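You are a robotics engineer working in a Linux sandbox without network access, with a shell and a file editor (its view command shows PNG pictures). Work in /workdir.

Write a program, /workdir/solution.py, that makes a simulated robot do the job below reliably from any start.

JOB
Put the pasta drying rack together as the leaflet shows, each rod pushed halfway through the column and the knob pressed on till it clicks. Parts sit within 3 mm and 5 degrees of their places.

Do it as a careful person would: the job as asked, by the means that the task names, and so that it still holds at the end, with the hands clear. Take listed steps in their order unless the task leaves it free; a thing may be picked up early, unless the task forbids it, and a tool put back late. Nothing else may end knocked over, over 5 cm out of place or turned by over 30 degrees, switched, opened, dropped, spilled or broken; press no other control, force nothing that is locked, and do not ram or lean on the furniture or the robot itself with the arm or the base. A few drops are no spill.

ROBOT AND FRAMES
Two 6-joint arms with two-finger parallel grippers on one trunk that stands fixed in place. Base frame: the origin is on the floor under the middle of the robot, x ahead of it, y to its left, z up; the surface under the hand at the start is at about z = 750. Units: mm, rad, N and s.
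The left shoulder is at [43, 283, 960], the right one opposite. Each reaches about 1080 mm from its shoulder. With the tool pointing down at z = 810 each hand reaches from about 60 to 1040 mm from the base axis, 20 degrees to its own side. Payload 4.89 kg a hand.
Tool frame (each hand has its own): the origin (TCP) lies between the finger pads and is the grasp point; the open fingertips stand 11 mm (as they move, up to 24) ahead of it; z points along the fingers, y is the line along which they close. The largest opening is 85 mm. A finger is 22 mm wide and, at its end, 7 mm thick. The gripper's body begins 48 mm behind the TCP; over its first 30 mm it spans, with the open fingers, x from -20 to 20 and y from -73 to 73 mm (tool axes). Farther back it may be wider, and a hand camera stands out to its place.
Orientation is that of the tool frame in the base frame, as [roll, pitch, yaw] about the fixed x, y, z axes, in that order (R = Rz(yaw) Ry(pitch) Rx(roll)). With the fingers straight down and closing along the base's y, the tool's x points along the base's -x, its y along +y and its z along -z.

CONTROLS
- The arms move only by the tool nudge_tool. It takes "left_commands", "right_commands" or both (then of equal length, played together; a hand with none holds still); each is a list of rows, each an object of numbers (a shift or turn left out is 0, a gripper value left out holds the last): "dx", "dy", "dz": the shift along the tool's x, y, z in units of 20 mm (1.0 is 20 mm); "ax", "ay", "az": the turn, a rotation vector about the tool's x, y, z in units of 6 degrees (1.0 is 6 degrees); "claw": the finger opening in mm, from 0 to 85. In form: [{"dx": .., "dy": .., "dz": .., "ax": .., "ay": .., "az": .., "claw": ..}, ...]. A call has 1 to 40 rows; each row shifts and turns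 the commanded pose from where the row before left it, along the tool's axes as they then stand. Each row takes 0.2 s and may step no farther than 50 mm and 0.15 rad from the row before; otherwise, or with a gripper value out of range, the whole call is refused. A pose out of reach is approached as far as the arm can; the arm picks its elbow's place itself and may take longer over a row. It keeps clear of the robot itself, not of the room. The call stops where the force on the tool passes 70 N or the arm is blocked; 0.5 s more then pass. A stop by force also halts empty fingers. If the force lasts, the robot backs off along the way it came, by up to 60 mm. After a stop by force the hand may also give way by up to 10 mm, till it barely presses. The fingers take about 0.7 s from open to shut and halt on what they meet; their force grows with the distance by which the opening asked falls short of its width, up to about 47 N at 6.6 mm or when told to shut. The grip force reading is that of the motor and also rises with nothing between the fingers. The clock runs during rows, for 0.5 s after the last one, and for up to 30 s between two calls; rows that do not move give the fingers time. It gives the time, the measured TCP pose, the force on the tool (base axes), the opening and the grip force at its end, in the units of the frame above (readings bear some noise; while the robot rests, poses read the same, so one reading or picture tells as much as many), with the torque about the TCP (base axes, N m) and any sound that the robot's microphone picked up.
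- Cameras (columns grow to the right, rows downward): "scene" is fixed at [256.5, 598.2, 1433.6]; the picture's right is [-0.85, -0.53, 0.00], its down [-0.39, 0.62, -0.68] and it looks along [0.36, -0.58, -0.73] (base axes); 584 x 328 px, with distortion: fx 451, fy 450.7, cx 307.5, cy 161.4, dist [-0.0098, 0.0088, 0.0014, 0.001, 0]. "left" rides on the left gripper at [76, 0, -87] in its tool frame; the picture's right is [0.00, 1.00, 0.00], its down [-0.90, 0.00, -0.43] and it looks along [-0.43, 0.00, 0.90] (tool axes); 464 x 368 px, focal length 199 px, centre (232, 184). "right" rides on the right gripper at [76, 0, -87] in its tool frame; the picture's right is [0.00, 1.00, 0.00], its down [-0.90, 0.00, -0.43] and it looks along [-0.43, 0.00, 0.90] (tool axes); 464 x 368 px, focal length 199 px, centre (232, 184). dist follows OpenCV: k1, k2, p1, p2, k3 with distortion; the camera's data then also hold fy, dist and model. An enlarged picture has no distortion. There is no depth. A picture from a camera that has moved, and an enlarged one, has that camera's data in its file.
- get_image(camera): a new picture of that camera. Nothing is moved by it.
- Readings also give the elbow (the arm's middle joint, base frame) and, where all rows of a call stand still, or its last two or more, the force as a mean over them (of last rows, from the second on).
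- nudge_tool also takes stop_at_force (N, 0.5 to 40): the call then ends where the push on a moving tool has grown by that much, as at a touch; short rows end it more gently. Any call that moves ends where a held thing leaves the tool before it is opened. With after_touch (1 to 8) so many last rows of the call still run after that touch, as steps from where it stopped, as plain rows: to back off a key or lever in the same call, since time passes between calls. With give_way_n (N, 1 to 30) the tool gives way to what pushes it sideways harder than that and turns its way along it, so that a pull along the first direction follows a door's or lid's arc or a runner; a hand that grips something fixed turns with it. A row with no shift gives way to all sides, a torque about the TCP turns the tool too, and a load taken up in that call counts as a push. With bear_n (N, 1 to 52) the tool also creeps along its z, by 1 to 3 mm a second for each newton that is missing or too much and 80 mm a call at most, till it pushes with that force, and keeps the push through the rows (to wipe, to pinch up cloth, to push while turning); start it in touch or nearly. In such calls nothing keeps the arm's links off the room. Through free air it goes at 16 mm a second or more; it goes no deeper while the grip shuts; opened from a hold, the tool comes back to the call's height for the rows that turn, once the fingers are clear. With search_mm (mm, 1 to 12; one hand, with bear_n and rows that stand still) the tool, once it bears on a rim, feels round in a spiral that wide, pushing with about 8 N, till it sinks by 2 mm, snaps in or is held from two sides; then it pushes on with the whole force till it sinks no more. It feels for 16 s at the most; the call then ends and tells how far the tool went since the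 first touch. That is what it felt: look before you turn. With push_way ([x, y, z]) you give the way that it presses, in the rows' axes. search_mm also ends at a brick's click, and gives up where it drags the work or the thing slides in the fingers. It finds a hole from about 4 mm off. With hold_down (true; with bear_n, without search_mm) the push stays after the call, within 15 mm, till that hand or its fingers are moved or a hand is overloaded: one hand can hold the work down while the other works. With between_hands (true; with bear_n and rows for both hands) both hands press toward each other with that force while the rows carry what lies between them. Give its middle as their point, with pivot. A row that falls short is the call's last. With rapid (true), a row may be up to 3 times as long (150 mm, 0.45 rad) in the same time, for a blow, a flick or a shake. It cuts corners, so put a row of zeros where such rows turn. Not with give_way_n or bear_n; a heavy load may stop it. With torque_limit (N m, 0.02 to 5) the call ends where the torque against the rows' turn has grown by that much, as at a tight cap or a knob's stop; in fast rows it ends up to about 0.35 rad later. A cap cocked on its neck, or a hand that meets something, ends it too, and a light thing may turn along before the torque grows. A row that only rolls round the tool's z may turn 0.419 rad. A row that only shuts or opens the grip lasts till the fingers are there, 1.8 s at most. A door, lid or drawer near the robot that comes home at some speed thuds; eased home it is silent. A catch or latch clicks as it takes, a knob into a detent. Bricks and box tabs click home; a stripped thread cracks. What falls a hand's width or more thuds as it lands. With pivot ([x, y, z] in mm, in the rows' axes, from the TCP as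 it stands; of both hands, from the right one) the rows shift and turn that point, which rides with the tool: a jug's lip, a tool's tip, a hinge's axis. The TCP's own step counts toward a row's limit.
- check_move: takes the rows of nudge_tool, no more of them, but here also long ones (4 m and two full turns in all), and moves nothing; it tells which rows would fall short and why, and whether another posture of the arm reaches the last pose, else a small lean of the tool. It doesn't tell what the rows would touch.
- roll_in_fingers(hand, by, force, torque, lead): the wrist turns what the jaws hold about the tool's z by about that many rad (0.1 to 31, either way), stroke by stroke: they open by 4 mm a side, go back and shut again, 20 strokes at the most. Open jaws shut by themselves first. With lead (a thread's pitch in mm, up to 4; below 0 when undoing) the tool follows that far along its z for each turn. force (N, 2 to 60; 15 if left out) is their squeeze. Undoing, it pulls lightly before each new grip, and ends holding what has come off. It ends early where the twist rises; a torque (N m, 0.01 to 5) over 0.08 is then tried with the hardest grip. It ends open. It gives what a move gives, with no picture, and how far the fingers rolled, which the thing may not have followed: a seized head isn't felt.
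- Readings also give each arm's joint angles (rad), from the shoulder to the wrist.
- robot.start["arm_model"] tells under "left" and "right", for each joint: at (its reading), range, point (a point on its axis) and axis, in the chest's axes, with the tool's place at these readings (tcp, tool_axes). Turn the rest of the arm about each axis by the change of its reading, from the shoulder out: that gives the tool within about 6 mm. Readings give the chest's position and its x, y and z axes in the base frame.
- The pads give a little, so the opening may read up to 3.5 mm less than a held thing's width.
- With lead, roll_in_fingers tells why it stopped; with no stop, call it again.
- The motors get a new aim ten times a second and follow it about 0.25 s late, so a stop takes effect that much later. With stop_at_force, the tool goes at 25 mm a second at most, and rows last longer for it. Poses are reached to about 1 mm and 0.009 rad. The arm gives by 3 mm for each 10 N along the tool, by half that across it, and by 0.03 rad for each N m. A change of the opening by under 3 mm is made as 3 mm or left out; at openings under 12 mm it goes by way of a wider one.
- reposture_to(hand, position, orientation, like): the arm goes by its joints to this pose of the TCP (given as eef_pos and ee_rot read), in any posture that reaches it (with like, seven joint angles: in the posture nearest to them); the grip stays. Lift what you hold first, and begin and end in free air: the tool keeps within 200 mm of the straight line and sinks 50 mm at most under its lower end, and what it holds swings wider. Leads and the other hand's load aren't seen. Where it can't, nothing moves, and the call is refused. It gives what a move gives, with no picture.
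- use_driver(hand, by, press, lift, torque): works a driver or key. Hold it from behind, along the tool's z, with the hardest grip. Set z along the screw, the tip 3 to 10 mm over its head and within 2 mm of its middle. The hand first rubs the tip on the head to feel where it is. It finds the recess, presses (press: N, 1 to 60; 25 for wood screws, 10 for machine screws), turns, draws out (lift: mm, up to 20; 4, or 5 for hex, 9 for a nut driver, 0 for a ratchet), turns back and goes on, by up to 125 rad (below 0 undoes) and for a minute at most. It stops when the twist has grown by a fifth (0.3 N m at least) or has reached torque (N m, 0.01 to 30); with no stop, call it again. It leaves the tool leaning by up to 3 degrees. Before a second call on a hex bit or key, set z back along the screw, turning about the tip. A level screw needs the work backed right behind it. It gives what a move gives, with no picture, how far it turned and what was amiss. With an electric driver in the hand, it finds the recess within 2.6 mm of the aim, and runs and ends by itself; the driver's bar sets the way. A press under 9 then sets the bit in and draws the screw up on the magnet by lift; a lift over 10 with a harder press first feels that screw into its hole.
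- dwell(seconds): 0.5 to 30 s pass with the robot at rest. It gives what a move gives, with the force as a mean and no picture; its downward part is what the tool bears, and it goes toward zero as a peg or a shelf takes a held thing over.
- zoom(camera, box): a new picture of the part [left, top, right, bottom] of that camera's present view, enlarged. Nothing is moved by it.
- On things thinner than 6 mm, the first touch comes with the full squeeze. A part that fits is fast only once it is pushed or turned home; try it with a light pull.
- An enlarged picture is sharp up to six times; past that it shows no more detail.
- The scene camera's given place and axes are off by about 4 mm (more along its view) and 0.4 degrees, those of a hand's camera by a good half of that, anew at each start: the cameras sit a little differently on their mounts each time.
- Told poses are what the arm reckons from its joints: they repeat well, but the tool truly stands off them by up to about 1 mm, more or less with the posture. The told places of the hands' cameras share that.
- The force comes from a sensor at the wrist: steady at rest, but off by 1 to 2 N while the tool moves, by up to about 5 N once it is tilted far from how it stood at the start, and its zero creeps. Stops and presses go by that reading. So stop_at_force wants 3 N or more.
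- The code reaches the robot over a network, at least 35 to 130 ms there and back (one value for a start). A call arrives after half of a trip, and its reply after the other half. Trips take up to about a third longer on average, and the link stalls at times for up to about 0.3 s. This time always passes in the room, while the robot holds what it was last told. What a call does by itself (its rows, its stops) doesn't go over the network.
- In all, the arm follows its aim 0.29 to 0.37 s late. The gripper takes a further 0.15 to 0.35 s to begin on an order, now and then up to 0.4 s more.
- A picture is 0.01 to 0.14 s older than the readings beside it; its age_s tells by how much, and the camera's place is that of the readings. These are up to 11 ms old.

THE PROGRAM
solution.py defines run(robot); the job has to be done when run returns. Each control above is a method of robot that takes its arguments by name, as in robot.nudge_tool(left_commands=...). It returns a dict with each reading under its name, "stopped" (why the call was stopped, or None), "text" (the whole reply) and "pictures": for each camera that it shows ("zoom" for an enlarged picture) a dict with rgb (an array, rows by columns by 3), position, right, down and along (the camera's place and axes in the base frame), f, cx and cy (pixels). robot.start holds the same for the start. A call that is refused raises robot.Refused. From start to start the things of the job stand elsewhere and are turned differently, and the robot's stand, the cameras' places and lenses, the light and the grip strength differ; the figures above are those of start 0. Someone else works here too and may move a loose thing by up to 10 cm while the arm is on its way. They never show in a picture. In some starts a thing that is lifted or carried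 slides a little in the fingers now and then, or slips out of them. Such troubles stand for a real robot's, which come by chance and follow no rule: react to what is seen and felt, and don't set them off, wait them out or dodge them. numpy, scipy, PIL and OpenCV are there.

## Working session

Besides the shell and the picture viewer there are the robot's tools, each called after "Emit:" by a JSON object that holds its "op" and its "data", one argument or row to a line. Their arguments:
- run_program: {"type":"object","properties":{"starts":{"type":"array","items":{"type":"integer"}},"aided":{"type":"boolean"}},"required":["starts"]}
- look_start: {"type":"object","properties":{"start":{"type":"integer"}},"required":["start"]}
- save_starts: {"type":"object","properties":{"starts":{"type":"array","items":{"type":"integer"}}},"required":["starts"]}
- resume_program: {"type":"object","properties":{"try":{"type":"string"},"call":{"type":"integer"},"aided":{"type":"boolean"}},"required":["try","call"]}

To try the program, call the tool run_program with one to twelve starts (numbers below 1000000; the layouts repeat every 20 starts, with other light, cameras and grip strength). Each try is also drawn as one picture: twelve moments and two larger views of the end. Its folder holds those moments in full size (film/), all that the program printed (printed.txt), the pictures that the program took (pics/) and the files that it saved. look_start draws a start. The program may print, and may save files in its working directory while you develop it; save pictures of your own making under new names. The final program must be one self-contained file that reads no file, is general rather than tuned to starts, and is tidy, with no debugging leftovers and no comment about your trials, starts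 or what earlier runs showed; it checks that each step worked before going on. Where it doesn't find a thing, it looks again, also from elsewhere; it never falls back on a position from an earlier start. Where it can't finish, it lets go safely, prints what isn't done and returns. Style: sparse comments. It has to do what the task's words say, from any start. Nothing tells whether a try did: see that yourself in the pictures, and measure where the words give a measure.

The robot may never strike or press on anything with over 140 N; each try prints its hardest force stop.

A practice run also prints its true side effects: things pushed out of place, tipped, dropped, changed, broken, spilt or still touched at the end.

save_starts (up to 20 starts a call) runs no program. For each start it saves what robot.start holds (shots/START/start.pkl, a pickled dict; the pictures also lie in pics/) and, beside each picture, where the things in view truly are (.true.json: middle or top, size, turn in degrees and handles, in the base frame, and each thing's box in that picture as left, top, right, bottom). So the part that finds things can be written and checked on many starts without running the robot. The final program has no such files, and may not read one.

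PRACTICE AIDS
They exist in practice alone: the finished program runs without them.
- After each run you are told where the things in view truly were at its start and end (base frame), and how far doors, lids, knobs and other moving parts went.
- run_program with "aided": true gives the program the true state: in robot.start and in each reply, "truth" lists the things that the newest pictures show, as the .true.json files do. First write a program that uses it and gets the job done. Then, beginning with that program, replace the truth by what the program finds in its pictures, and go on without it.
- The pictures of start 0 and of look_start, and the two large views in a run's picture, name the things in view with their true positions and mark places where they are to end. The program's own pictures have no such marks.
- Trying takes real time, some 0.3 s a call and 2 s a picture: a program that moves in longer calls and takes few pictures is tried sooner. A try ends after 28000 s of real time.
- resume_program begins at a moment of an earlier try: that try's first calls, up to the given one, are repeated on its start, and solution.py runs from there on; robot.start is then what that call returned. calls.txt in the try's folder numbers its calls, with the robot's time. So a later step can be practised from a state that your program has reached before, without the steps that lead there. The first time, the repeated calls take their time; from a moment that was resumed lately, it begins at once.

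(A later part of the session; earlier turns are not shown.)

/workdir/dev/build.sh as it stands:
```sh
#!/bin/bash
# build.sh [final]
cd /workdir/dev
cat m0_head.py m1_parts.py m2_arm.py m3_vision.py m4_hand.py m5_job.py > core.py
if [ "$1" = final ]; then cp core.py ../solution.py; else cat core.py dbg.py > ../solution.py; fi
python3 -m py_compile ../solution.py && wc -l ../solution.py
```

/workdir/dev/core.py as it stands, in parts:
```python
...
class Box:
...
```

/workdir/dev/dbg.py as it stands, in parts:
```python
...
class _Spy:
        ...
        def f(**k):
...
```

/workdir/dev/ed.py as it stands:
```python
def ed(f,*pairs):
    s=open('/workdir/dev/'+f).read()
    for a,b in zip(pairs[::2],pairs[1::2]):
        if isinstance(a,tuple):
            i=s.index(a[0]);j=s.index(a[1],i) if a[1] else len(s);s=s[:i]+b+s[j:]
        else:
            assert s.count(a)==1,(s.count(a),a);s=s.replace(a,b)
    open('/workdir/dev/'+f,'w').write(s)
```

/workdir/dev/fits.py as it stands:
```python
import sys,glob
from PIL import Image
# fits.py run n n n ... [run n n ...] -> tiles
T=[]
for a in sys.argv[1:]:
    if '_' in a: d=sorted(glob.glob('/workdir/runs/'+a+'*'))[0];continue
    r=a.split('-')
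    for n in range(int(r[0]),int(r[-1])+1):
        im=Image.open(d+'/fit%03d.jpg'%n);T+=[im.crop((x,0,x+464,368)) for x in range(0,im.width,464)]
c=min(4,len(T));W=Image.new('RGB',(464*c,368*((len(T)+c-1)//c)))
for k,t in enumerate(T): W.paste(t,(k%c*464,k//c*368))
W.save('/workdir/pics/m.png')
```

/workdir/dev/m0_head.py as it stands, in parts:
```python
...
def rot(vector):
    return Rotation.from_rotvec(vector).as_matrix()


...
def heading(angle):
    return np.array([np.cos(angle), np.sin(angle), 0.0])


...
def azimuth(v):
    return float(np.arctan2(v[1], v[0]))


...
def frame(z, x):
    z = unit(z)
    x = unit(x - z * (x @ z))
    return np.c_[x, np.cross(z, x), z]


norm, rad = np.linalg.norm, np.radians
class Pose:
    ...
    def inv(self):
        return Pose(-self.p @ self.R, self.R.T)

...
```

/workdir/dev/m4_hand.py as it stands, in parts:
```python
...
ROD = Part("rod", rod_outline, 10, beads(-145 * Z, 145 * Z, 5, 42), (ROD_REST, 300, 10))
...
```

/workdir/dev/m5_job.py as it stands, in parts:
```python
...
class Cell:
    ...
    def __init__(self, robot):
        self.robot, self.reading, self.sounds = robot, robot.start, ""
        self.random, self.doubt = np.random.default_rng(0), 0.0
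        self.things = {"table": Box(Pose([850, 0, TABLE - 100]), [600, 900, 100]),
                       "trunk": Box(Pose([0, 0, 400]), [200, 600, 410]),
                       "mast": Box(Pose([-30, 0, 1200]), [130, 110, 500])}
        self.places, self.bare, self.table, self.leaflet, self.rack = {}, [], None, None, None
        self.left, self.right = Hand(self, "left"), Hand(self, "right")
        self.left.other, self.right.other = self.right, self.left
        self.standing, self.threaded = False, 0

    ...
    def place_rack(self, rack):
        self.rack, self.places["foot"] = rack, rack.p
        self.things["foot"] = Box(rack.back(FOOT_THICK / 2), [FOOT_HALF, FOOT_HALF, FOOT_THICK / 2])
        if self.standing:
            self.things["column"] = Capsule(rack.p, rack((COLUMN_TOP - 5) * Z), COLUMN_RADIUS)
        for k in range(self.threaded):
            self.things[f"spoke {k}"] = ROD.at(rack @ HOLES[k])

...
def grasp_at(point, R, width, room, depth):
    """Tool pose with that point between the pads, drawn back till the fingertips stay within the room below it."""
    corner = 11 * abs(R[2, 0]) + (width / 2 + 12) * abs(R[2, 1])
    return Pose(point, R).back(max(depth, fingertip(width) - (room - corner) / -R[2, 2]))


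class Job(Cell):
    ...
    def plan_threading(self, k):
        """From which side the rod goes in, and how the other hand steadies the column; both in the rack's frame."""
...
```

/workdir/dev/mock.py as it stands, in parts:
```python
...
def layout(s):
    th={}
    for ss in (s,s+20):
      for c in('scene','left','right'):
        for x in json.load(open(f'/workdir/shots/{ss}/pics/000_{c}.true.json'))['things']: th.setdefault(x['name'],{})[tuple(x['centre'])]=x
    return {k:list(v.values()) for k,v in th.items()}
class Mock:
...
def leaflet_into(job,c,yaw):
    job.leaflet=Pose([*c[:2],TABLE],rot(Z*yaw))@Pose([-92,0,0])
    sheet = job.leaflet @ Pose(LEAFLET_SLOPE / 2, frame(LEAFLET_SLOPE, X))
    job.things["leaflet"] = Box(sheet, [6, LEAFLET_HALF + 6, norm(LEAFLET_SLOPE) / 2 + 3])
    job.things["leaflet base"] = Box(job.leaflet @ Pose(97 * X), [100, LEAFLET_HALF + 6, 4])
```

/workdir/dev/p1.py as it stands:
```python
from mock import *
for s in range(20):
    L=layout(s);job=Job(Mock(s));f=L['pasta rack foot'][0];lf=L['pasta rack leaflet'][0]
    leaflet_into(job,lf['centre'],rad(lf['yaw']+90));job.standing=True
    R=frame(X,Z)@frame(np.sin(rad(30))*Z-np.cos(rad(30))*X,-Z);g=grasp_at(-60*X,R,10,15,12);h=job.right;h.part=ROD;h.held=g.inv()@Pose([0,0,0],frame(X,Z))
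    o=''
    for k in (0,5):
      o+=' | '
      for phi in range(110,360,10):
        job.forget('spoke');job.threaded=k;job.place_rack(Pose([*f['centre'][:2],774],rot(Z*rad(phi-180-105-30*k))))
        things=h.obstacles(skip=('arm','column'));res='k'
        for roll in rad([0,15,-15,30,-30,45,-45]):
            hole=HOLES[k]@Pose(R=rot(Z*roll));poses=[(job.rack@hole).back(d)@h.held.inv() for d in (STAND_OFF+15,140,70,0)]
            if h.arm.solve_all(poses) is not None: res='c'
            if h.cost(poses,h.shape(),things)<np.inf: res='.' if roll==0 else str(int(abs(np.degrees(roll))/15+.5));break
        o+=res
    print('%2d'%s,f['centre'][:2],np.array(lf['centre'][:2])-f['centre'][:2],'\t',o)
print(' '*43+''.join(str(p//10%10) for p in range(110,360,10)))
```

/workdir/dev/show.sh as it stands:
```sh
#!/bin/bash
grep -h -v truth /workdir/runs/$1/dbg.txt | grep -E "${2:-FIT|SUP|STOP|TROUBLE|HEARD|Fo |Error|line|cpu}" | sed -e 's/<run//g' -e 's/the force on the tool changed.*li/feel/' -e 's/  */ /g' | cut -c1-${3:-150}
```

View /workdir/start0/pics/000_scene.png

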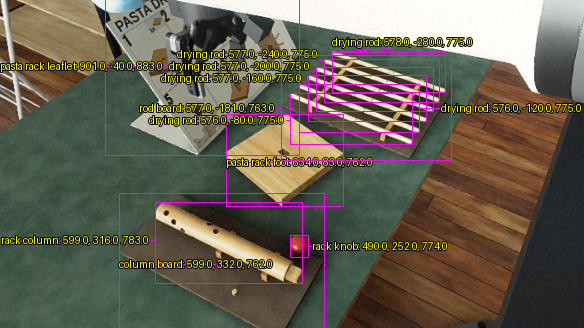

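```bash
cd /workdir/dev && python3 - <<'E'
from ed import ed
ed('m5_job.py','''"trunk": Box(Pose([0, 0, 400]), [200, 600, 410]),
                       "mast": Box(Pose([-30, 0, 1200]), [130, 110, 500])}''','''"trunk": Box(Pose([0, 0, 400]), [170, 560, 405]),
                       "mast": Box(Pose([-90, 0, 1200]), [50, 50, 500]),
                       "head": Box(Pose([-60, 0, 1600]), [100, 95, 200])}''')
ed('p1.py',"lf=L['pasta rack leaflet'][0]","lf=L.get('pasta rack leaflet',[dict(centre=[f['centre'][0]+300,f['centre'][1]],yaw=-90)])[0]")
E
./build.sh; python3 p1.py; python3 - <<'E'
import sys;sys.path.insert(0,'/workdir/dev')
from mock import *
for s in range(20):
    L=layout(s);f=L['pasta rack foot'];print(s,[(x['centre'][:2],x['yaw']) for x in f],[(x['centre'][:2],x['yaw']) for x in L.get('pasta rack leaflet',[])],[(x['centre'][:2],x['yaw']) for x in L.get('rod board',[])],[(x['centre'][:2],x['yaw']) for x in L.get('column board',[])],[(x['centre'],x['tilt']) for x in L.get('rack knob',[])])
E
```

```text
1492 ../solution.py
 0 [634.0, 83.0] [ 267. -123.] 	  | 31..................1cckk | 321.................12ckk
 1 [560.0, 93.0] [ 370. -110.] 	  | 21....................1ck | 321..................12kk
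 2 [698.0, -68.0] [300.   0.] 	  | ....................12kkk | 1...................13kkk
 3 [469.0, 187.0] [402. -86.] 	  | kcccc..................1k | kccc1.................12k
 4 [564.0, 117.0] [350. -51.] 	  | 32....................ckk | k21..................12kk
 5 [647.0, -9.0] [300.   0.] 	  | 1....................1ckk | 2...................12kkk
 6 [619.0, 27.0] [ 261. -113.] 	  | 1...................2cckk | 21...................1kkk
 7 [630.0, 119.0] [398.  80.] 	  | k21..................13kk | k21.................123kk
 8 [713.0, 31.0] [300.   0.] 	  | 21..................13kkk | 32.................123kkk
 9 [699.0, -40.0] [300.   0.] 	  | 1...................12kkk | 1...................13kkk
10 [721.0, 63.0] [256. -39.] 	  | 32..................1ckkk | k21................123kkk
11 [736.0, -15.0] [300.   0.] 	  | 21..................23kkk | 21.................12kkkk
12 [668.0, -69.0] [243.  21.] 	  | .....................ckkk | 1...................12kkk
13 [566.0, 71.0] [331. -44.] 	  | 21....................cck | 21...................12kk
14 [670.0, -44.0] [300.   0.] 	  | 1....................2kkk | 1...................12kkk
15 [706.0, 33.0] [300.   0.] 	  | 21..................12kkk | 31.................123kkk
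16 [557.0, 10.0] [341. -67.] 	  | 1....................cckk | 1.....................1kk
17 [566.0, -33.0] [311.  78.] 	  | ......................1kk | 1.....................1kk
18 [770.0, 118.0] [231.  44.] 	  | k32................12kkkk | kk21..............123kkkk
19 [562.0, -71.0] [293. -79.] 	  | ..........1..........ccck | ......................1kk
                                           1234567890123456789012345
0 [([634.0, 83.0], -14.0)] [([901.0, -40.0], -87.0)] [([577.0, -181.0], -89.0)] [([599.0, 332.0], -86.0)] [([490.0, 252.0, 774.0], 0)]
1 [([560.0, 93.0], 91.0)] [([930.0, -17.0], -85.0)] [([586.0, -212.0], -77.0)] [([632.0, 331.0], -100.0)] [([505.0, 409.0, 774.0], 0)]
2 [([698.0, -68.0], 58.0)] [] [([626.0, -414.0], -88.0)] [([639.0, 181.0], -102.0)] [([504.0, 252.0, 774.0], 0)]
3 [([469.0, 187.0], 79.0)] [([871.0, 101.0], -91.0)] [([555.0, -192.0], -103.0)] [([529.0, 397.0], -96.0)] [([419.0, 450.0, 774.0], 0)]
4 [([564.0, 117.0], 155.0)] [([914.0, 66.0], -90.0)] [([627.0, -261.0], -88.0)] [([599.0, 339.0], -85.0)] [([559.0, 389.0, 774.0], 0), ([558.0, 389.0, 774.0], 0)]
5 [([647.0, -9.0], -26.0)] [] [([719.0, -310.0], -88.0), ([719.0, -311.0], -88.0)] [([729.0, 279.0], -92.0)] [([645.0, 323.0, 774.0], 0), ([645.0, 322.0, 774.0], 0)]
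6 [([619.0, 27.0], -3.0)] [([880.0, -86.0], -90.0)] [([567.0, -254.0], -86.0)] [([572.0, 274.0], -89.0)] [([489.0, 329.0, 774.0], 0)]
7 [([630.0, 119.0], -40.0)] [([1028.0, 199.0], -85.0)] [([698.0, -189.0], -97.0)] [([665.0, 414.0], -92.0)] [([553.0, 280.0, 766.0], 180)]
8 [([713.0, 31.0], 136.0)] [] [([740.0, -287.0], -82.0)] [([743.0, 287.0], -79.0), ([744.0, 287.0], -79.0)] [([754.0, 329.0, 774.0], 0)]
9 [([699.0, -40.0], -70.0)] [] [([703.0, -380.0], -89.0)] [([681.0, 234.0], -87.0)] [([648.0, 279.0, 774.0], 0)]
10 [([721.0, 63.0], -107.0)] [([977.0, 24.0], -91.0)] [([609.0, -230.0], -89.0)] [([651.0, 332.0], -84.0)] [([607.0, 157.0, 766.0], 80)]
11 [([736.0, -15.0], -148.0)] [] [([743.0, -331.0], -85.0)] [([737.0, 324.0], -86.0)] [([630.0, 201.0, 766.0], 0)]
12 [([668.0, -69.0], -21.0)] [([911.0, -48.0], -89.0)] [([577.0, -338.0], -93.0)] [([611.0, 180.0], -109.0)] [([486.0, 270.0, 774.0], 0), ([485.0, 270.0, 774.0], 0)]
13 [([566.0, 71.0], 143.0)] [([897.0, 27.0], -87.0)] [([593.0, -217.0], -99.0)] [([597.0, 291.0], -91.0)] [([574.0, 340.0, 774.0], 0)]
14 [([670.0, -44.0], 57.0)] [] [([697.0, -361.0], -109.0)] [([667.0, 242.0], -81.0)] [([557.0, 298.0, 774.0], 0)]
15 [([706.0, 33.0], -23.0)] [] [([741.0, -265.0], -73.0)] [([702.0, 277.0], -85.0)] [([578.0, 320.0, 774.0], 0)]
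16 [([557.0, 10.0], 159.0)] [([898.0, -57.0], -100.0)] [([570.0, -375.0], -99.0)] [([606.0, 267.0], -93.0)] [([453.0, 142.0, 766.0], 180)]
17 [([566.0, -33.0], -103.0)] [([877.0, 45.0], -90.0), ([877.0, 46.0], -90.0)] [([561.0, -332.0], -96.0)] [([546.0, 275.0], -81.0)] [([600.0, 324.0, 774.0], 0)]
18 [([770.0, 118.0], -72.0)] [([1001.0, 162.0], -90.0)] [([717.0, -152.0], -91.0)] [([705.0, 351.0], -84.0)] [([715.0, 426.0, 774.0], 0)]
19 [([562.0, -71.0], 28.0)] [([855.0, -150.0], -87.0)] [([532.0, -397.0], -85.0)] [([537.0, 177.0], -89.0)] [([463.0, 303.0, 766.0], 180)]
```

```bash
cd /workdir/dev && nproc && cat > p2.py <<'E'
from mock import *
from multiprocessing import Pool
def one(a):
    s,seed=a
    rg=np.random.default_rng(seed*100+s)
    L=layout(s);job=Job(Mock(s));f=L['pasta rack foot'][0];lf=L.get('pasta rack leaflet',[dict(centre=[f['centre'][0]+260,f['centre'][1]],yaw=-90)])[0]
    leaflet_into(job,lf['centre'],rad(lf['yaw']+90));job.standing=True
    R=frame(X,Z)@frame(np.sin(rad(30))*Z-np.cos(rad(30))*X,-Z);g=grasp_at(-60*X,R,10,15,12);h=job.right;h.part=ROD;h.held=g.inv()@Pose([0,0,0],frame(X,Z))
    c=np.array([*f['centre'][:2],774.]);yaw=rad(f['yaw'])+(seed%2)*np.pi/2
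    if seed>1: c+=heading(rg.uniform(0,7))*rg.uniform(30,100);yaw+=rg.uniform(-1,1)
    o=''
    for k in range(6):
        job.threaded=k;job.place_rack(Pose(c,rot(Z*yaw)))
        try:
            t=time.process_time();hole,p=job.plan_threading(k);t=time.process_time()-t
            o+=' %4d%s'%(np.degrees(azimuth(-(job.rack@hole).z))%360,'*' if p is not job.left.pinch else ' ');job.left.pinch=p
        except Trouble: o+='  FAIL'
    return '%2d %d %s %s %.1fs'%(s,seed,c[:2].round(),o,t)
with Pool() as P:
    for r in P.map(one,[(s,e) for s in range(20) for e in range(6)]):
        if 'FAIL' in r or r[3] in '0': print(r)
E
time OMP_NUM_THREADS=1 python3 p2.py
```

```text
2
 0 0 [634.  83.]   271*  301   150   181   210   241  0.1s
 1 0 [560.  93.]   196*  226   255   286   316*  166* 0.2s
 2 0 [698. -68.]   163*  192   222   253   283   313  0.1s
 3 0 [469. 187.]   183*  213   244*  274   304   334* 0.2s
 3 4 [500. 278.]   FAIL  188*  218*  248   278   308* 0.1s
 3 5 [423. 199.]   297*  327   FAIL  207   237   267  0.2s
 4 0 [564. 117.]   260*  290   320   170   199   230  0.2s
 5 0 [647.  -9.]   259*  289   138   169   198   229  0.1s
 6 0 [619.  27.]   282*  131   161   192   221   252  0.1s
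 7 0 [630. 119.]   245*  275   305   155   184   215  0.2s
 8 0 [713.  31.]   241*  271   301   151   181   211  0.1s
 9 0 [699. -40.]   215*  244   275   305   154   185  0.1s
10 0 [721.  63.]   178*  208   238   268   298   148* 0.1s
11 0 [736. -15.]   137*  167   196   227   257   287  0.1s
12 0 [668. -69.]   264*  294   143   174   203   234  0.1s
13 0 [566.  71.]   248*  278   308   158   188   218  0.2s
14 0 [670. -44.]   162*  191   221   252   282   312  0.1s
15 0 [706.  33.]   262*  292   141   172   201   232  0.1s
16 0 [557.  10.]   264*  294   144   174   203   234  0.2s
17 0 [566. -33.]   182*  212   241   272   302   152  0.2s
18 0 [770. 118.]   212*  243   273   303   153*  183  0.1s
18 2 [830. 157.]   247*  277   FAIL  157   187   217  0.1s
18 3 [846. 153.]   FAIL  204*  234   264   294   144* 0.1s
19 0 [562. -71.]   313*  163   192*  223   252   283  0.2s
real	0m48.301s
user	1m33.869s
sys	0m0.159s
```

Emit:
{"op": "run_program", "data": {
  "starts": [0,16],
  "aided": true
}}

```text
start 0: the program ran to its end; ended at 448 s after 211 calls; force stops 0; side effects: none; picture: runs/013_start0/film.png
truly, at the start (base frame, mm): pasta rack foot middle [634.0, 83.0, 762.0], turned -14.0 degrees; rack column middle [599.0, 316.0, 783.0], turned -86.0 degrees; drying rod middle [576.0, -80.0, 775.0], turned 1.0 degrees; drying rod middle [576.0, -120.0, 775.0], turned 1.0 degrees; drying rod middle [577.0, -160.0, 775.0], turned 1.0 degrees; drying rod middle [577.0, -200.0, 775.0], turned 1.0 degrees; drying rod middle [577.0, -240.0, 775.0], turned 1.0 degrees; drying rod middle [578.0, -280.0, 775.0], turned 1.0 degrees; rack knob middle [490.0, 252.0, 774.0], turned 173.0 degrees; rod board middle [577.0, -181.0, 763.0], turned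 -89.0 degrees; column board middle [599.0, 332.0, 762.0], turned -86.0 degrees; pasta rack leaflet middle [901.0, -40.0, 883.0], turned -87.0 degrees
truly, at the end (base frame, mm): pasta rack foot middle [634.0, 83.0, 762.0], turned -14.0 degrees; rack column middle [634.0, 83.0, 898.0], turned 165.0 degrees; drying rod middle [634.0, 80.0, 913.0], turned 92.0 degrees; drying rod middle [635.0, 83.0, 933.0], turned 120.0 degrees; drying rod middle [635.0, 82.0, 953.0], turned -30.0 degrees; drying rod middle [635.0, 83.0, 973.0], turned 1.0 degrees; drying rod middle [633.0, 83.0, 993.0], turned 30.0 degrees; drying rod middle [634.0, 82.0, 1013.0], turned 62.0 degrees; rack knob middle [634.0, 83.0, 1051.0], turned -158.0 degrees; column board middle [599.0, 332.0, 762.0], turned -86.0 degrees; rod board middle [577.0, -180.0, 763.0], turned -90.0 degrees

start 16: the program ran to its end; ended at 532 s after 248 calls; force stops 0; side effects: none; picture: runs/013_start16/film.png
truly, at the start (base frame, mm): pasta rack foot middle [557.0, 10.0, 762.0], turned 159.0 degrees; rack column middle [605.0, 250.0, 783.0], turned -93.0 degrees; drying rod middle [586.0, -275.0, 775.0], turned -9.0 degrees; drying rod middle [580.0, -315.0, 775.0], turned -9.0 degrees; drying rod middle [573.0, -354.0, 775.0], turned -9.0 degrees; drying rod middle [567.0, -394.0, 775.0], turned -9.0 degrees; drying rod middle [560.0, -433.0, 775.0], turned -9.0 degrees; drying rod middle [554.0, -473.0, 775.0], turned -9.0 degrees; rack knob middle [453.0, 142.0, 766.0], turned -83.0 degrees; rod board middle [570.0, -375.0, 763.0], turned -99.0 degrees; column board middle [606.0, 267.0, 762.0], turned -93.0 degrees; pasta rack leaflet middle [898.0, -57.0, 883.0],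 turned -100.0 degrees
truly, at the end (base frame, mm): pasta rack foot middle [558.0, 11.0, 762.0], turned 159.0 degrees; rack column middle [557.0, 11.0, 898.0], turned 158.0 degrees; drying rod middle [558.0, 10.0, 913.0], turned 83.0 degrees; drying rod middle [558.0, 10.0, 933.0], turned 113.0 degrees; drying rod middle [558.0, 11.0, 953.0], turned -36.0 degrees; drying rod middle [557.0, 11.0, 973.0], turned -7.0 degrees; drying rod middle [557.0, 10.0, 993.0], turned 23.0 degrees; drying rod middle [556.0, 10.0, 1013.0], turned 53.0 degrees; rack knob middle [557.0, 11.0, 1051.0], turned -127.0 degrees; rod board middle [570.0, -374.0, 763.0], turned -99.0 degrees; column board middle [606.0, 267.0, 762.0], turned -93.0 degrees
```

View /workdir/runs/013_start0/film.png

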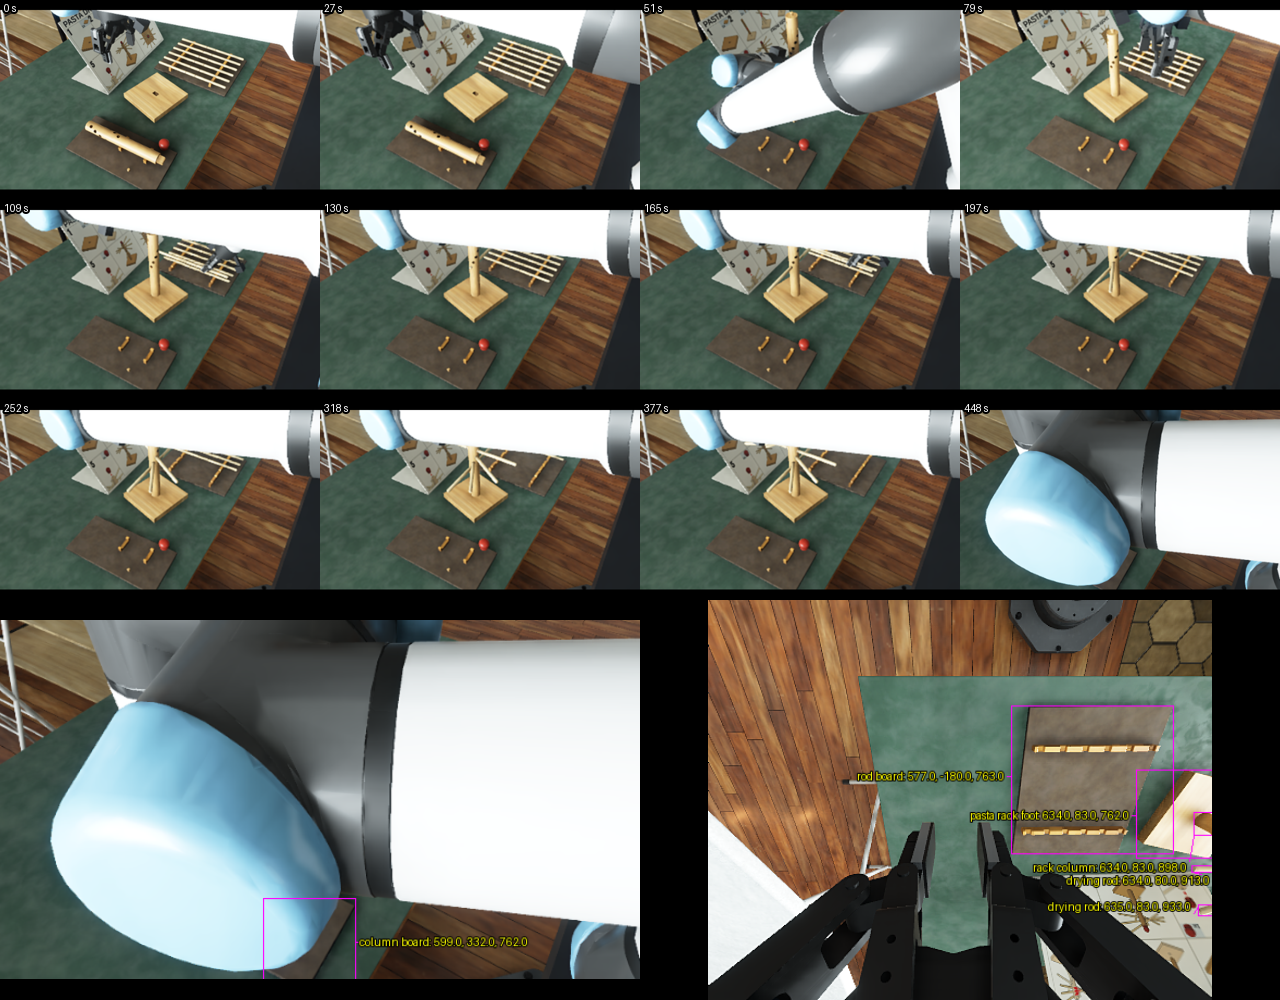

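```bash
cd /workdir/dev && ./show.sh 013_start0 | head -120; cat ../runs/013_start0/printed.txt
```

```text
 FIT 1 calibrate<survey<attempt gripper q=0.92 d [-0.9 0.4 -3.2 0. -0.1 0. ] at [ 76.8 -0.9 -89.7] z [-0.43, -0.002, 0.903]
 FIT 2 calibrate<survey<attempt gripper q=0.91 d [-1.9 0.8 0.8 -0. -0.1 -0.1] at [ 74.7 -1.9 -86.2] z [-0.43, -0.002, 0.903]
 FIT 3 study_foot<locate<find_rack foot q=1.00 d [ 2.2 -0.9 0. 0. -0. 0.3] at [634. 82.5 774. ] z [0.0, -0.0, 1.0]
 FIT 4 study_column<locate<stand_column shaft q=0.68 d [ 0.1 1.6 2.6 -1. -0. 0. ] at [474.8 306.7 783.1] z [0.998, 0.07, -0.0]
 FIT 5 study_column<locate<stand_column column q=0.81 d [ 0. -0. 0. -0. 0. 1.] at [474.9 306.7 783.1] z [0.998, 0.07, -0.0]
 FIT 6 study_column<locate<stand_column shaft q=0.47 d [ 0.2 1.8 12.7 -1. -0. 0. ] at [734.3 324.9 783.2] z [-0.998, -0.07, 0.0]
 FIT 7 study_column<locate<stand_column column q=0.21 d [ 0. -0. 0.1 0. 0. 1. ] at [734.3 325. 783.2] z [-0.998, -0.07, 0.0]
 FIT 8 take<stand_column<attempt column q=0.85 d [-0. 0.1 -0.2 0. 0.1 0. ] at [474.9 306.7 783.1] z [0.998, 0.07, -0.001]
 SUP take<stand_column<attempt column q=0.91
 FIT 9 measure_held<stand_column<attempt column q=0.58 d [ 0.8 -1. -0.2 -0.7 0.4 -0.4] at [632.4 83.6 828.1] z [-0.0, -0.004, 1.0]
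 FIT 10 stand_column<attempt foot q=0.98 d [-0.2 -2.1 0. 0. 0. 0. ] at [634.7 84.5 774. ] z [-0.0, 0.0, 1.0]
29 t=64 L slide<stand_column<attempt n=16 [635.2, 87.3, 866.9] F [-2.4, -1.0, 1.0] w 33.2 STOP stopped in row 15 (left hand): the force on the tool ch
 FIT 11 stand_column<attempt column q=0.66 d [ 0. 0.8 -0.7 -0.1 0. -0.1] at [634.5 83.8 773.3] z [-0.001, -0.001, 1.0]
 FIT 12 study_knob<locate<ready_knob knob q=0.98 d [-0.1 -0.1 -0.1 -0. 0. -0.1] at [490.3 252. 778.1] z [0.0, 0.0, 1.0]
 FIT 13 study_rod<locate<fetch_rod rod q=0.99 d [-0.9 1.5 0.5 0.5 0. 0. ] at [577.2 -77.7 774.1] z [1.0, 0.009, 0.0]
 FIT 14 take<fetch_rod<thread_rod rod q=0.70 d [ 0.8 -1.3 0.9 -0. 0.6 0.1] at [577.9 -78.9 774.3] z [1.0, 0.01, -0.011]
 SUP take<fetch_rod<thread_rod rod q=0.38
 FIT 15 steady<thread_rod<attempt column q=0.68 d [-0.4 -0.2 -0.1 0. -0. -0. ] at [634.4 82.6 773.9] z [0.0, -0.0, 1.0]
 FIT 16 measure_held<thread_rod<attempt rod q=0.83 d [ 2.1 -0.3 -0.9 0. -1. 0.1] at [ 638.4 -126.5 914.5] z [-0.022, 1.0, 0.018]
 FIT 17 measure_held<thread_rod<attempt rod q=0.81 d [ 0.1 0.1 0.2 -0. 0.2 -0. ] at [ 638.3 -126.5 914. ] z [-0.022, 1.0, 0.014]
 FIT 18 thread_rod<attempt column q=0.86 d [ 1.2 0.9 -0.7 -1.2 -0. -0. ] at [635. 81.8 775.2] z [-0.0, 0.0, 1.0]
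 FIT 19 thread_rod<attempt rod q=0.74 d [-0.7 -0.7 -1. 1.8 1. 0. ] at [634.3 80.8 914.5] z [-0.031, 0.999, 0.017]
 FIT 20 study_rod<locate<fetch_rod rod q=0.99 d [-1.2 1.6 -1. 0.5 0. 0. ] at [ 575.8 -116.6 773.8] z [1.0, 0.009, 0.0]
 FIT 21 take<fetch_rod<thread_rod rod q=0.69 d [ 1.5 -2. 2.1 -0. 1.5 -0.1] at [ 577. -118.7 774.1] z [1.0, 0.007, -0.026]
 SUP take<fetch_rod<thread_rod rod q=0.35
 FIT 22 measure_held<thread_rod<attempt rod q=0.77 d [ 1.6 -0.5 0.5 0. -1.6 0. ] at [742.8 -95.2 932.7] z [-0.518, 0.855, 0.028]
 FIT 23 measure_held<thread_rod<attempt rod q=0.85 d [ 0.1 0.1 -0.2 -0. 0.2 -0. ] at [742.8 -95.4 932.7] z [-0.518, 0.855, 0.025]
 FIT 24 thread_rod<attempt column q=0.81 d [ 0.8 2.1 0.1 -1.4 -0. -0. ] at [635.8 83.6 774.8] z [-0.0, -0.0, 1.0]
 FIT 25 thread_rod<attempt rod q=0.87 d [-0.4 -0.9 0.9 0.5 0.9 -0. ] at [634.6 83.9 934.5] z [-0.505, 0.863, 0.016]
 FIT 26 study_rod<locate<fetch_rod rod q=0.99 d [-1.3 1.3 0.2 0. 0. 0. ] at [ 576.3 -156.7 773.7] z [1.0, 0.01, 0.0]
 FIT 27 take<fetch_rod<thread_rod rod q=0.74 d [ 1.7 -1.9 1.8 -0. 1.6 0. ] at [ 577.7 -158.6 773.7] z [1.0, 0.01, -0.027]
 SUP take<fetch_rod<thread_rod rod q=0.45
 FIT 28 measure_held<thread_rod<attempt rod q=0.67 d [ 1.4 0.1 -0.3 -0.1 -1.7 -0.1] at [450.9 181.4 952.9] z [0.866, -0.5, 0.015]
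 FIT 29 measure_held<thread_rod<attempt rod q=0.67 d [ 0.1 -0.3 0.3 0.1 0.1 0.2] at [451. 181.3 952.3] z [0.865, -0.502, 0.011]
 FIT 30 thread_rod<attempt column q=0.88 d [-1.5 -0.6 0.5 -0.4 0. 0. ] at [634.8 82.8 772.5] z [-0.0, -0.0, 1.0]
 FIT 31 thread_rod<attempt rod q=0.83 d [ 0.4 0.2 0.4 -0.4 0.1 -0. ] at [634.9 82.2 952.6] z [0.87, -0.493, -0.003]
 FIT 32 study_rod<locate<fetch_rod rod q=0.99 d [-0.3 2.1 1.2 -0.5 0. -0. ] at [ 576. -198.2 774.7] z [1.0, 0.009, 0.0]
 FIT 33 take<fetch_rod<thread_rod rod q=0.71 d [ 1.9 -0.5 2.1 -0. 1.5 -0.1] at [ 577.6 -198.8 775. ] z [1.0, 0.008, -0.027]
 SUP take<fetch_rod<thread_rod rod q=0.40
 FIT 34 measure_held<thread_rod<attempt rod q=0.85 d [ 1.8 -0.3 0.6 0. -1.8 0.1] at [425.3 78.2 972.8] z [0.999, 0.023, 0.03]
 FIT 35 measure_held<thread_rod<attempt rod q=0.86 d [ 0.1 -0. 0.2 -0. 0.2 -0. ] at [425.2 78.2 972.4] z [0.999, 0.023, 0.026]
 FIT 36 thread_rod<attempt column q=0.87 d [-1.4 -0.3 0.5 -0.6 -0. 0. ] at [634.5 82.8 772.6] z [0.0, -0.0, 1.0]
 FIT 37 thread_rod<attempt rod q=0.78 d [ 0.1 -0.3 0.7 0.5 0. 0. ] at [635.2 83.1 972.8] z [1.0, 0.019, 0.001]
 FIT 38 study_rod<locate<fetch_rod rod q=0.99 d [-0.8 0.4 -0.5 -0. -0. 0. ] at [ 577.7 -238.5 774.2] z [1.0, 0.008, -0.0]
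 FIT 39 take<fetch_rod<thread_rod rod q=0.71 d [ 1.4 0.2 1.6 0. 1.1 -0.1] at [ 578.8 -238.5 774.5] z [1.0, 0.006, -0.019]
 SUP take<fetch_rod<thread_rod rod q=0.40
 FIT 40 measure_held<thread_rod<attempt rod q=0.57 d [ 1.8 -0.5 0.1 -0.1 -1.3 -0.1] at [454.6 -26. 992.4] z [0.853, 0.521, 0.021]
 FIT 41 measure_held<thread_rod<attempt rod q=0.67 d [ 0.1 -0.1 -0.1 0. 0.2 0. ] at [454.5 -26.2 992.2] z [0.854, 0.52, 0.017]
 FIT 42 thread_rod<attempt column q=0.87 d [-0. -0.4 -0.6 -1. 0. -0. ] at [633.4 82.5 774. ] z [-0.0, 0.0, 1.0]
 FIT 43 thread_rod<attempt rod q=0.83 d [-0.1 -1. -0.2 0.2 0.4 0. ] at [632.7 83.3 993.9] z [0.862, 0.506, 0.007]
 FIT 44 study_rod<locate<fetch_rod rod q=0.99 d [-0.6 0.9 -0.6 -0.5 -0. 0. ] at [ 578.7 -278.2 774.4] z [1.0, 0.009, -0.0]
 FIT 45 take<fetch_rod<thread_rod rod q=0.95 d [-0.4 -0.2 -0.2 -0. -0.4 0.1] at [ 578.4 -278.2 774.7] z [1.0, 0.01, 0.007]
 SUP take<fetch_rod<thread_rod rod q=0.90
 FIT 46 measure_held<thread_rod<attempt rod q=0.75 d [-0.2 -0.2 -1.3 -0. -0.2 -0. ] at [ 532.7 -98.2 1014.9] z [0.476, 0.879, 0.009]
 FIT 47 measure_held<thread_rod<attempt rod q=0.67 d [ 0.4 -0.1 0.1 0. 0.6 0. ] at [ 532.6 -98.5 1013.9] z [0.477, 0.879, -0.001]
 FIT 48 thread_rod<attempt column q=0.63 d [ 1.4 -0.2 -1.3 -0.1 0. 0. ] at [633.2 81.4 775.4] z [-0.0, -0.0, 1.0]
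 FIT 49 thread_rod<attempt rod q=0.87 d [-0.8 -0.4 1.1 0.8 0.9 0. ] at [ 633.4 82.6 1014.7] z [0.471, 0.882, 0.016]
 FIT 50 study_knob<locate<ready_knob knob q=0.98 d [-0.2 -0.2 0.4 0. -0. -0.1] at [489.9 251.6 777.6] z [-0.0, -0.0, 1.0]
 FIT 51 take<press_knob<attempt knob q=0.98 d [-0.2 -0.1 0.2 0. -0. -0. ] at [489.7 251.4 777.8] z [-0.0, -0.0, 1.0]
 SUP take<press_knob<attempt knob q=1.00
 FIT 52 measure_held<press_knob<attempt knob q=0.86 d [-0.7 0.8 1. 0.8 0.2 -0.1] at [ 646.8 99.1 1080.3] z [-0.001, 0.009, 1.0]
 FIT 53 press_knob<attempt column q=0.74 d [-0.1 -0.4 -0.6 -0. 0. 0. ] at [634.2 82.9 773.4] z [-0.0, 0.0, 1.0]
203 t=431 L slide<press_knob<attempt n=15 [634.0, 81.8, 1063.9] F [0.3, 0.5, 1.3] w 31.7 STOP stopped in row 12 (left hand): the force on the tool cha
206 t=436 L slide<press_knob<attempt n=4 [634.2, 81.8, 1062.5] F [-0.8, 1.1, 16.3] w 31.7 HEARD snap
cpu 23 calls 211 pics 61
```

```bash
cd /workdir/dev && python3 fits.py 013_start0 14 16-19 21 45 && ./show.sh 013_start16 | grep -v -E "study_rod|measure_held<thread" | head -100
```

```text
 FIT 1 calibrate<survey<attempt gripper q=0.93 d [ 1.1 1.6 -3.3 -0.1 0.1 0. ] at [ 75.8 1.1 -90.3] z [-0.431, 0.001, 0.902]
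 FIT 2 calibrate<survey<attempt gripper q=0.92 d [ 1.5 -0.4 -1.6 -0. 0. 0.1] at [ 76.9 1.5 -87.8] z [-0.43, 0.001, 0.903]
 FIT 3 study_foot<locate<find_rack foot q=1.00 d [ 1.1 -0.1 0. 0. -0. 0.1] at [557.2 9.3 774. ] z [0.0, -0.0, 1.0]
 FIT 4 study_column<locate<stand_column shaft q=0.57 d [ 0.7 -0.9 -12.9 -0.2 0. -0. ] at [741. 242.2 783.7] z [-0.998, 0.056, 0.0]
 FIT 5 study_column<locate<stand_column column q=0.29 d [ 0. -0. 0. 0. 0. 1.] at [741. 242.2 783.7] z [-0.998, 0.056, 0.0]
 FIT 6 study_column<locate<stand_column shaft q=0.72 d [ 0.4 -0.9 -2.6 -0.2 0. -0. ] at [481.2 256.8 783.4] z [0.998, -0.057, -0.0]
 FIT 7 study_column<locate<stand_column column q=0.77 d [ 0. -0. 0. -0. 0. 1.6] at [481.3 256.8 783.4] z [0.998, -0.057, -0.0]
 FIT 8 take<stand_column<attempt column q=0.78 d [-0.5 0.2 -0.1 -0. -0.1 0. ] at [480.8 257. 783.1] z [0.998, -0.056, 0.003]
 SUP take<stand_column<attempt column q=0.73
 FIT 9 measure_held<stand_column<attempt column q=0.83 d [-0.2 0.4 -0.3 0.5 -0.2 0.1] at [557.5 8.3 829.1] z [0.003, 0.005, 1.0]
 FIT 10 stand_column<attempt foot q=0.87 d [-0.2 -2.7 0. 0. 0. 0.2] at [558.4 11.8 774. ] z [-0.0, 0.0, 1.0]
28 t=61 L slide<stand_column<attempt n=16 [559.1, 15.1, 866.7] F [0.5, -0.7, 1.0] w 33.2 STOP stopped in row 14 (left hand): the force on the tool cha
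 FIT 11 stand_column<attempt column q=0.79 d [-0.1 -0.3 0.2 -0.2 0.2 -0.8] at [558.6 12. 774.2] z [-0.004, -0.002, 1.0]
 FIT 12 study_knob<locate<ready_knob knob q=0.95 d [-0.5 -0.2 0.5 0. -0. -0.1] at [453.7 141.2 763.6] z [0.0, 0.0, -1.0]
 FIT 13 take<ready_knob<attempt knob q=0.96 d [ 0.2 0.1 0.3 -0. -0. -0. ] at [453.6 141.4 763.9] z [0.0, 0.0, -1.0]
 SUP take<ready_knob<attempt knob q=0.99
 FIT 14 measure_held<ready_knob<attempt knob q=0.95 d [-0.3 0. 0.8 0.1 -0.1 0.2] at [454. 140.6 818.3] z [0.003, 0.002, -1.0]
50 t=113 L slide<set_down<ready_knob n=10 [579.8, 430.6, 778.7] F [1.7, 0.8, 0.6] w 31.6 STOP stopped in row 10 (left hand): the force on the tool cha
 FIT 15 study_knob<locate<ready_knob knob q=0.51 d [-0. -0.1 -0. -0. -0. -2.4] at [591. 423.5 766.5] z [0.681, -0.711, 0.174]
 FIT 16 take<ready_knob<attempt knob q=0.70 d [ 0.6 0.5 0.2 -0. -0. 2.2] at [591.5 423.1 766.7] z [0.709, -0.684, 0.174]
 SUP take<ready_knob<attempt knob q=0.89
 FIT 17 measure_held<ready_knob<attempt knob q=0.77 d [-1.1 0.4 2.2 0. 5.6 -0. ] at [590.7 424. 820.5] z [0.717, -0.693, 0.077]
69 t=154 L slide<set_down<ready_knob n=10 [620.2, 491.1, 781.5] F [1.8, 0.4, 1.2] w 31.6 STOP stopped in row 9 (left hand): feel 
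 FIT 18 study_knob<locate<ready_knob knob q=0.98 d [ 0.1 0.4 0.3 0. -0. -0.1] at [620.8 479.2 769.9] z [-0.0, -0.0, 1.0]
 FIT 20 take<fetch_rod<thread_rod rod q=0.99 d [-0.5 -0.3 -0.3 -0. -0.3 -0. ] at [ 586.9 -274.8 774.8] z [-0.987, 0.16, -0.005]
 SUP take<fetch_rod<thread_rod rod q=0.97
 FIT 21 steady<thread_rod<attempt column q=0.78 d [-0.5 -0.9 0. 0. -0. -0. ] at [558. 9.9 774. ] z [0.0, 0.0, 1.0]
 FIT 24 thread_rod<attempt column q=0.91 d [ 0.3 0.1 1.2 -0.6 -0. -0. ] at [557.4 10.5 774.3] z [-0.0, 0.0, 1.0]
 FIT 25 thread_rod<attempt rod q=0.78 d [-1.2 0.4 -0. 0.3 -0.1 0. ] at [557.9 10.4 913.1] z [0.116, 0.993, -0.001]
 FIT 27 take<fetch_rod<thread_rod rod q=0.99 d [ 0.1 -1. 0.3 -0. -0.1 0. ] at [ 580.1 -314.1 775.2] z [-0.987, 0.161, -0.002]
 SUP take<fetch_rod<thread_rod rod q=0.97
 FIT 30 thread_rod<attempt column q=0.98 d [ 0.6 1.3 1.2 -0.6 -0. 0. ] at [557.9 11. 774.6] z [0.0, 0.0, 1.0]
 FIT 31 thread_rod<attempt rod q=0.87 d [-0.7 0.4 0.3 0.3 0.3 0. ] at [558.2 11.4 933.9] z [-0.395, 0.919, 0.006]
 FIT 33 take<fetch_rod<thread_rod rod q=0.99 d [ 0.3 -0.9 0.8 -0. -0. 0. ] at [ 573.6 -353.4 775.2] z [-0.987, 0.161, -0.001]
 SUP take<fetch_rod<thread_rod rod q=0.97
 FIT 36 thread_rod<attempt column q=0.85 d [ 0.6 -1.7 -0.1 -0.2 0. -0. ] at [558.2 10.7 774.6] z [0.0, 0.0, 1.0]
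 FIT 37 thread_rod<attempt rod q=0.68 d [-0.8 0.1 0.1 0.4 -0.3 -0. ] at [558.6 11.1 954. ] z [0.808, -0.589, 0.001]
 FIT 39 take<fetch_rod<thread_rod rod q=0.99 d [0.1 0.4 0.2 0. 0. 0. ] at [ 567.3 -392.9 774.8] z [-0.987, 0.161, 0.0]
 SUP take<fetch_rod<thread_rod rod q=0.97
 FIT 42 thread_rod<attempt column q=0.98 d [ 0.7 -2.3 0.3 -0.3 -0. 0. ] at [557.8 11.6 774.7] z [-0.0, -0.0, 1.0]
 FIT 43 thread_rod<attempt rod q=0.83 d [-0.6 0.6 0.1 -0.2 0.1 -0. ] at [557.8 11. 974.1] z [0.993, -0.12, 0.002]
 FIT 45 take<fetch_rod<thread_rod rod q=0.99 d [ 0. 0.7 0. 0. -0.3 0.1] at [ 561.4 -432.4 774.8] z [-0.987, 0.16, -0.004]
 SUP take<fetch_rod<thread_rod rod q=0.97
 FIT 48 thread_rod<attempt column q=0.80 d [ 0.9 -2.1 0.5 -0.3 0. 0. ] at [556.8 11.4 774.9] z [0.0, -0.0, 1.0]
 FIT 49 thread_rod<attempt rod q=0.83 d [-0.3 0.7 0.4 0. 0.5 -0. ] at [557.5 10.9 994.5] z [0.919, 0.395, 0.009]
 FIT 51 take<fetch_rod<thread_rod rod q=0.99 d [-0. -0. 0.1 -0. -0.2 0.1] at [ 554.9 -471.5 774.9] z [-0.987, 0.16, -0.004]
 SUP take<fetch_rod<thread_rod rod q=0.97
 FIT 54 thread_rod<attempt column q=0.74 d [ 0.5 -1.2 0.8 0. 0. -0. ] at [556.7 10.7 774.5] z [-0.0, 0.0, 1.0]
 FIT 55 thread_rod<attempt rod q=0.91 d [-0.4 -0.3 -0.3 -0.6 0.3 -0. ] at [ 556.3 10.6 1014.1] z [0.602, 0.798, 0.005]
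 FIT 56 study_knob<locate<ready_knob knob q=0.98 d [-0.1 0.6 0.5 0. -0. -0.1] at [620.8 479.1 769.7] z [-0.0, -0.0, 1.0]
 FIT 57 take<press_knob<attempt knob q=0.99 d [-0.1 -0.3 0.5 0. -0. -0. ] at [620.5 479.3 770.3] z [-0.0, 0.0, 1.0]
 SUP take<press_knob<attempt knob q=1.00
 FIT 58 measure_held<press_knob<attempt knob q=0.91 d [-1. 0.2 1.6 -0.3 2. 0. ] at [ 542.2 -5.4 1083.3] z [-0.022, -0.017, 1.0]
 FIT 59 press_knob<attempt column q=0.63 d [-0.4 -1.4 -0.2 0. 0. -0. ] at [558.1 10.4 773.8] z [-0.0, 0.0, 1.0]
239 t=512 L slide<press_knob<attempt n=15 [559.7, 11.2, 1064.4] F [0.2, 0.7, 1.3] w 31.6 STOP stopped in row 12 (left hand): the force on the tool cha
243 t=518 L slide<press_knob<attempt n=4 [559.8, 10.7, 1063.1] F [-0.7, 0.7, 22.3] w 31.6 HEARD snap
cpu 27 calls 248 pics 71
```

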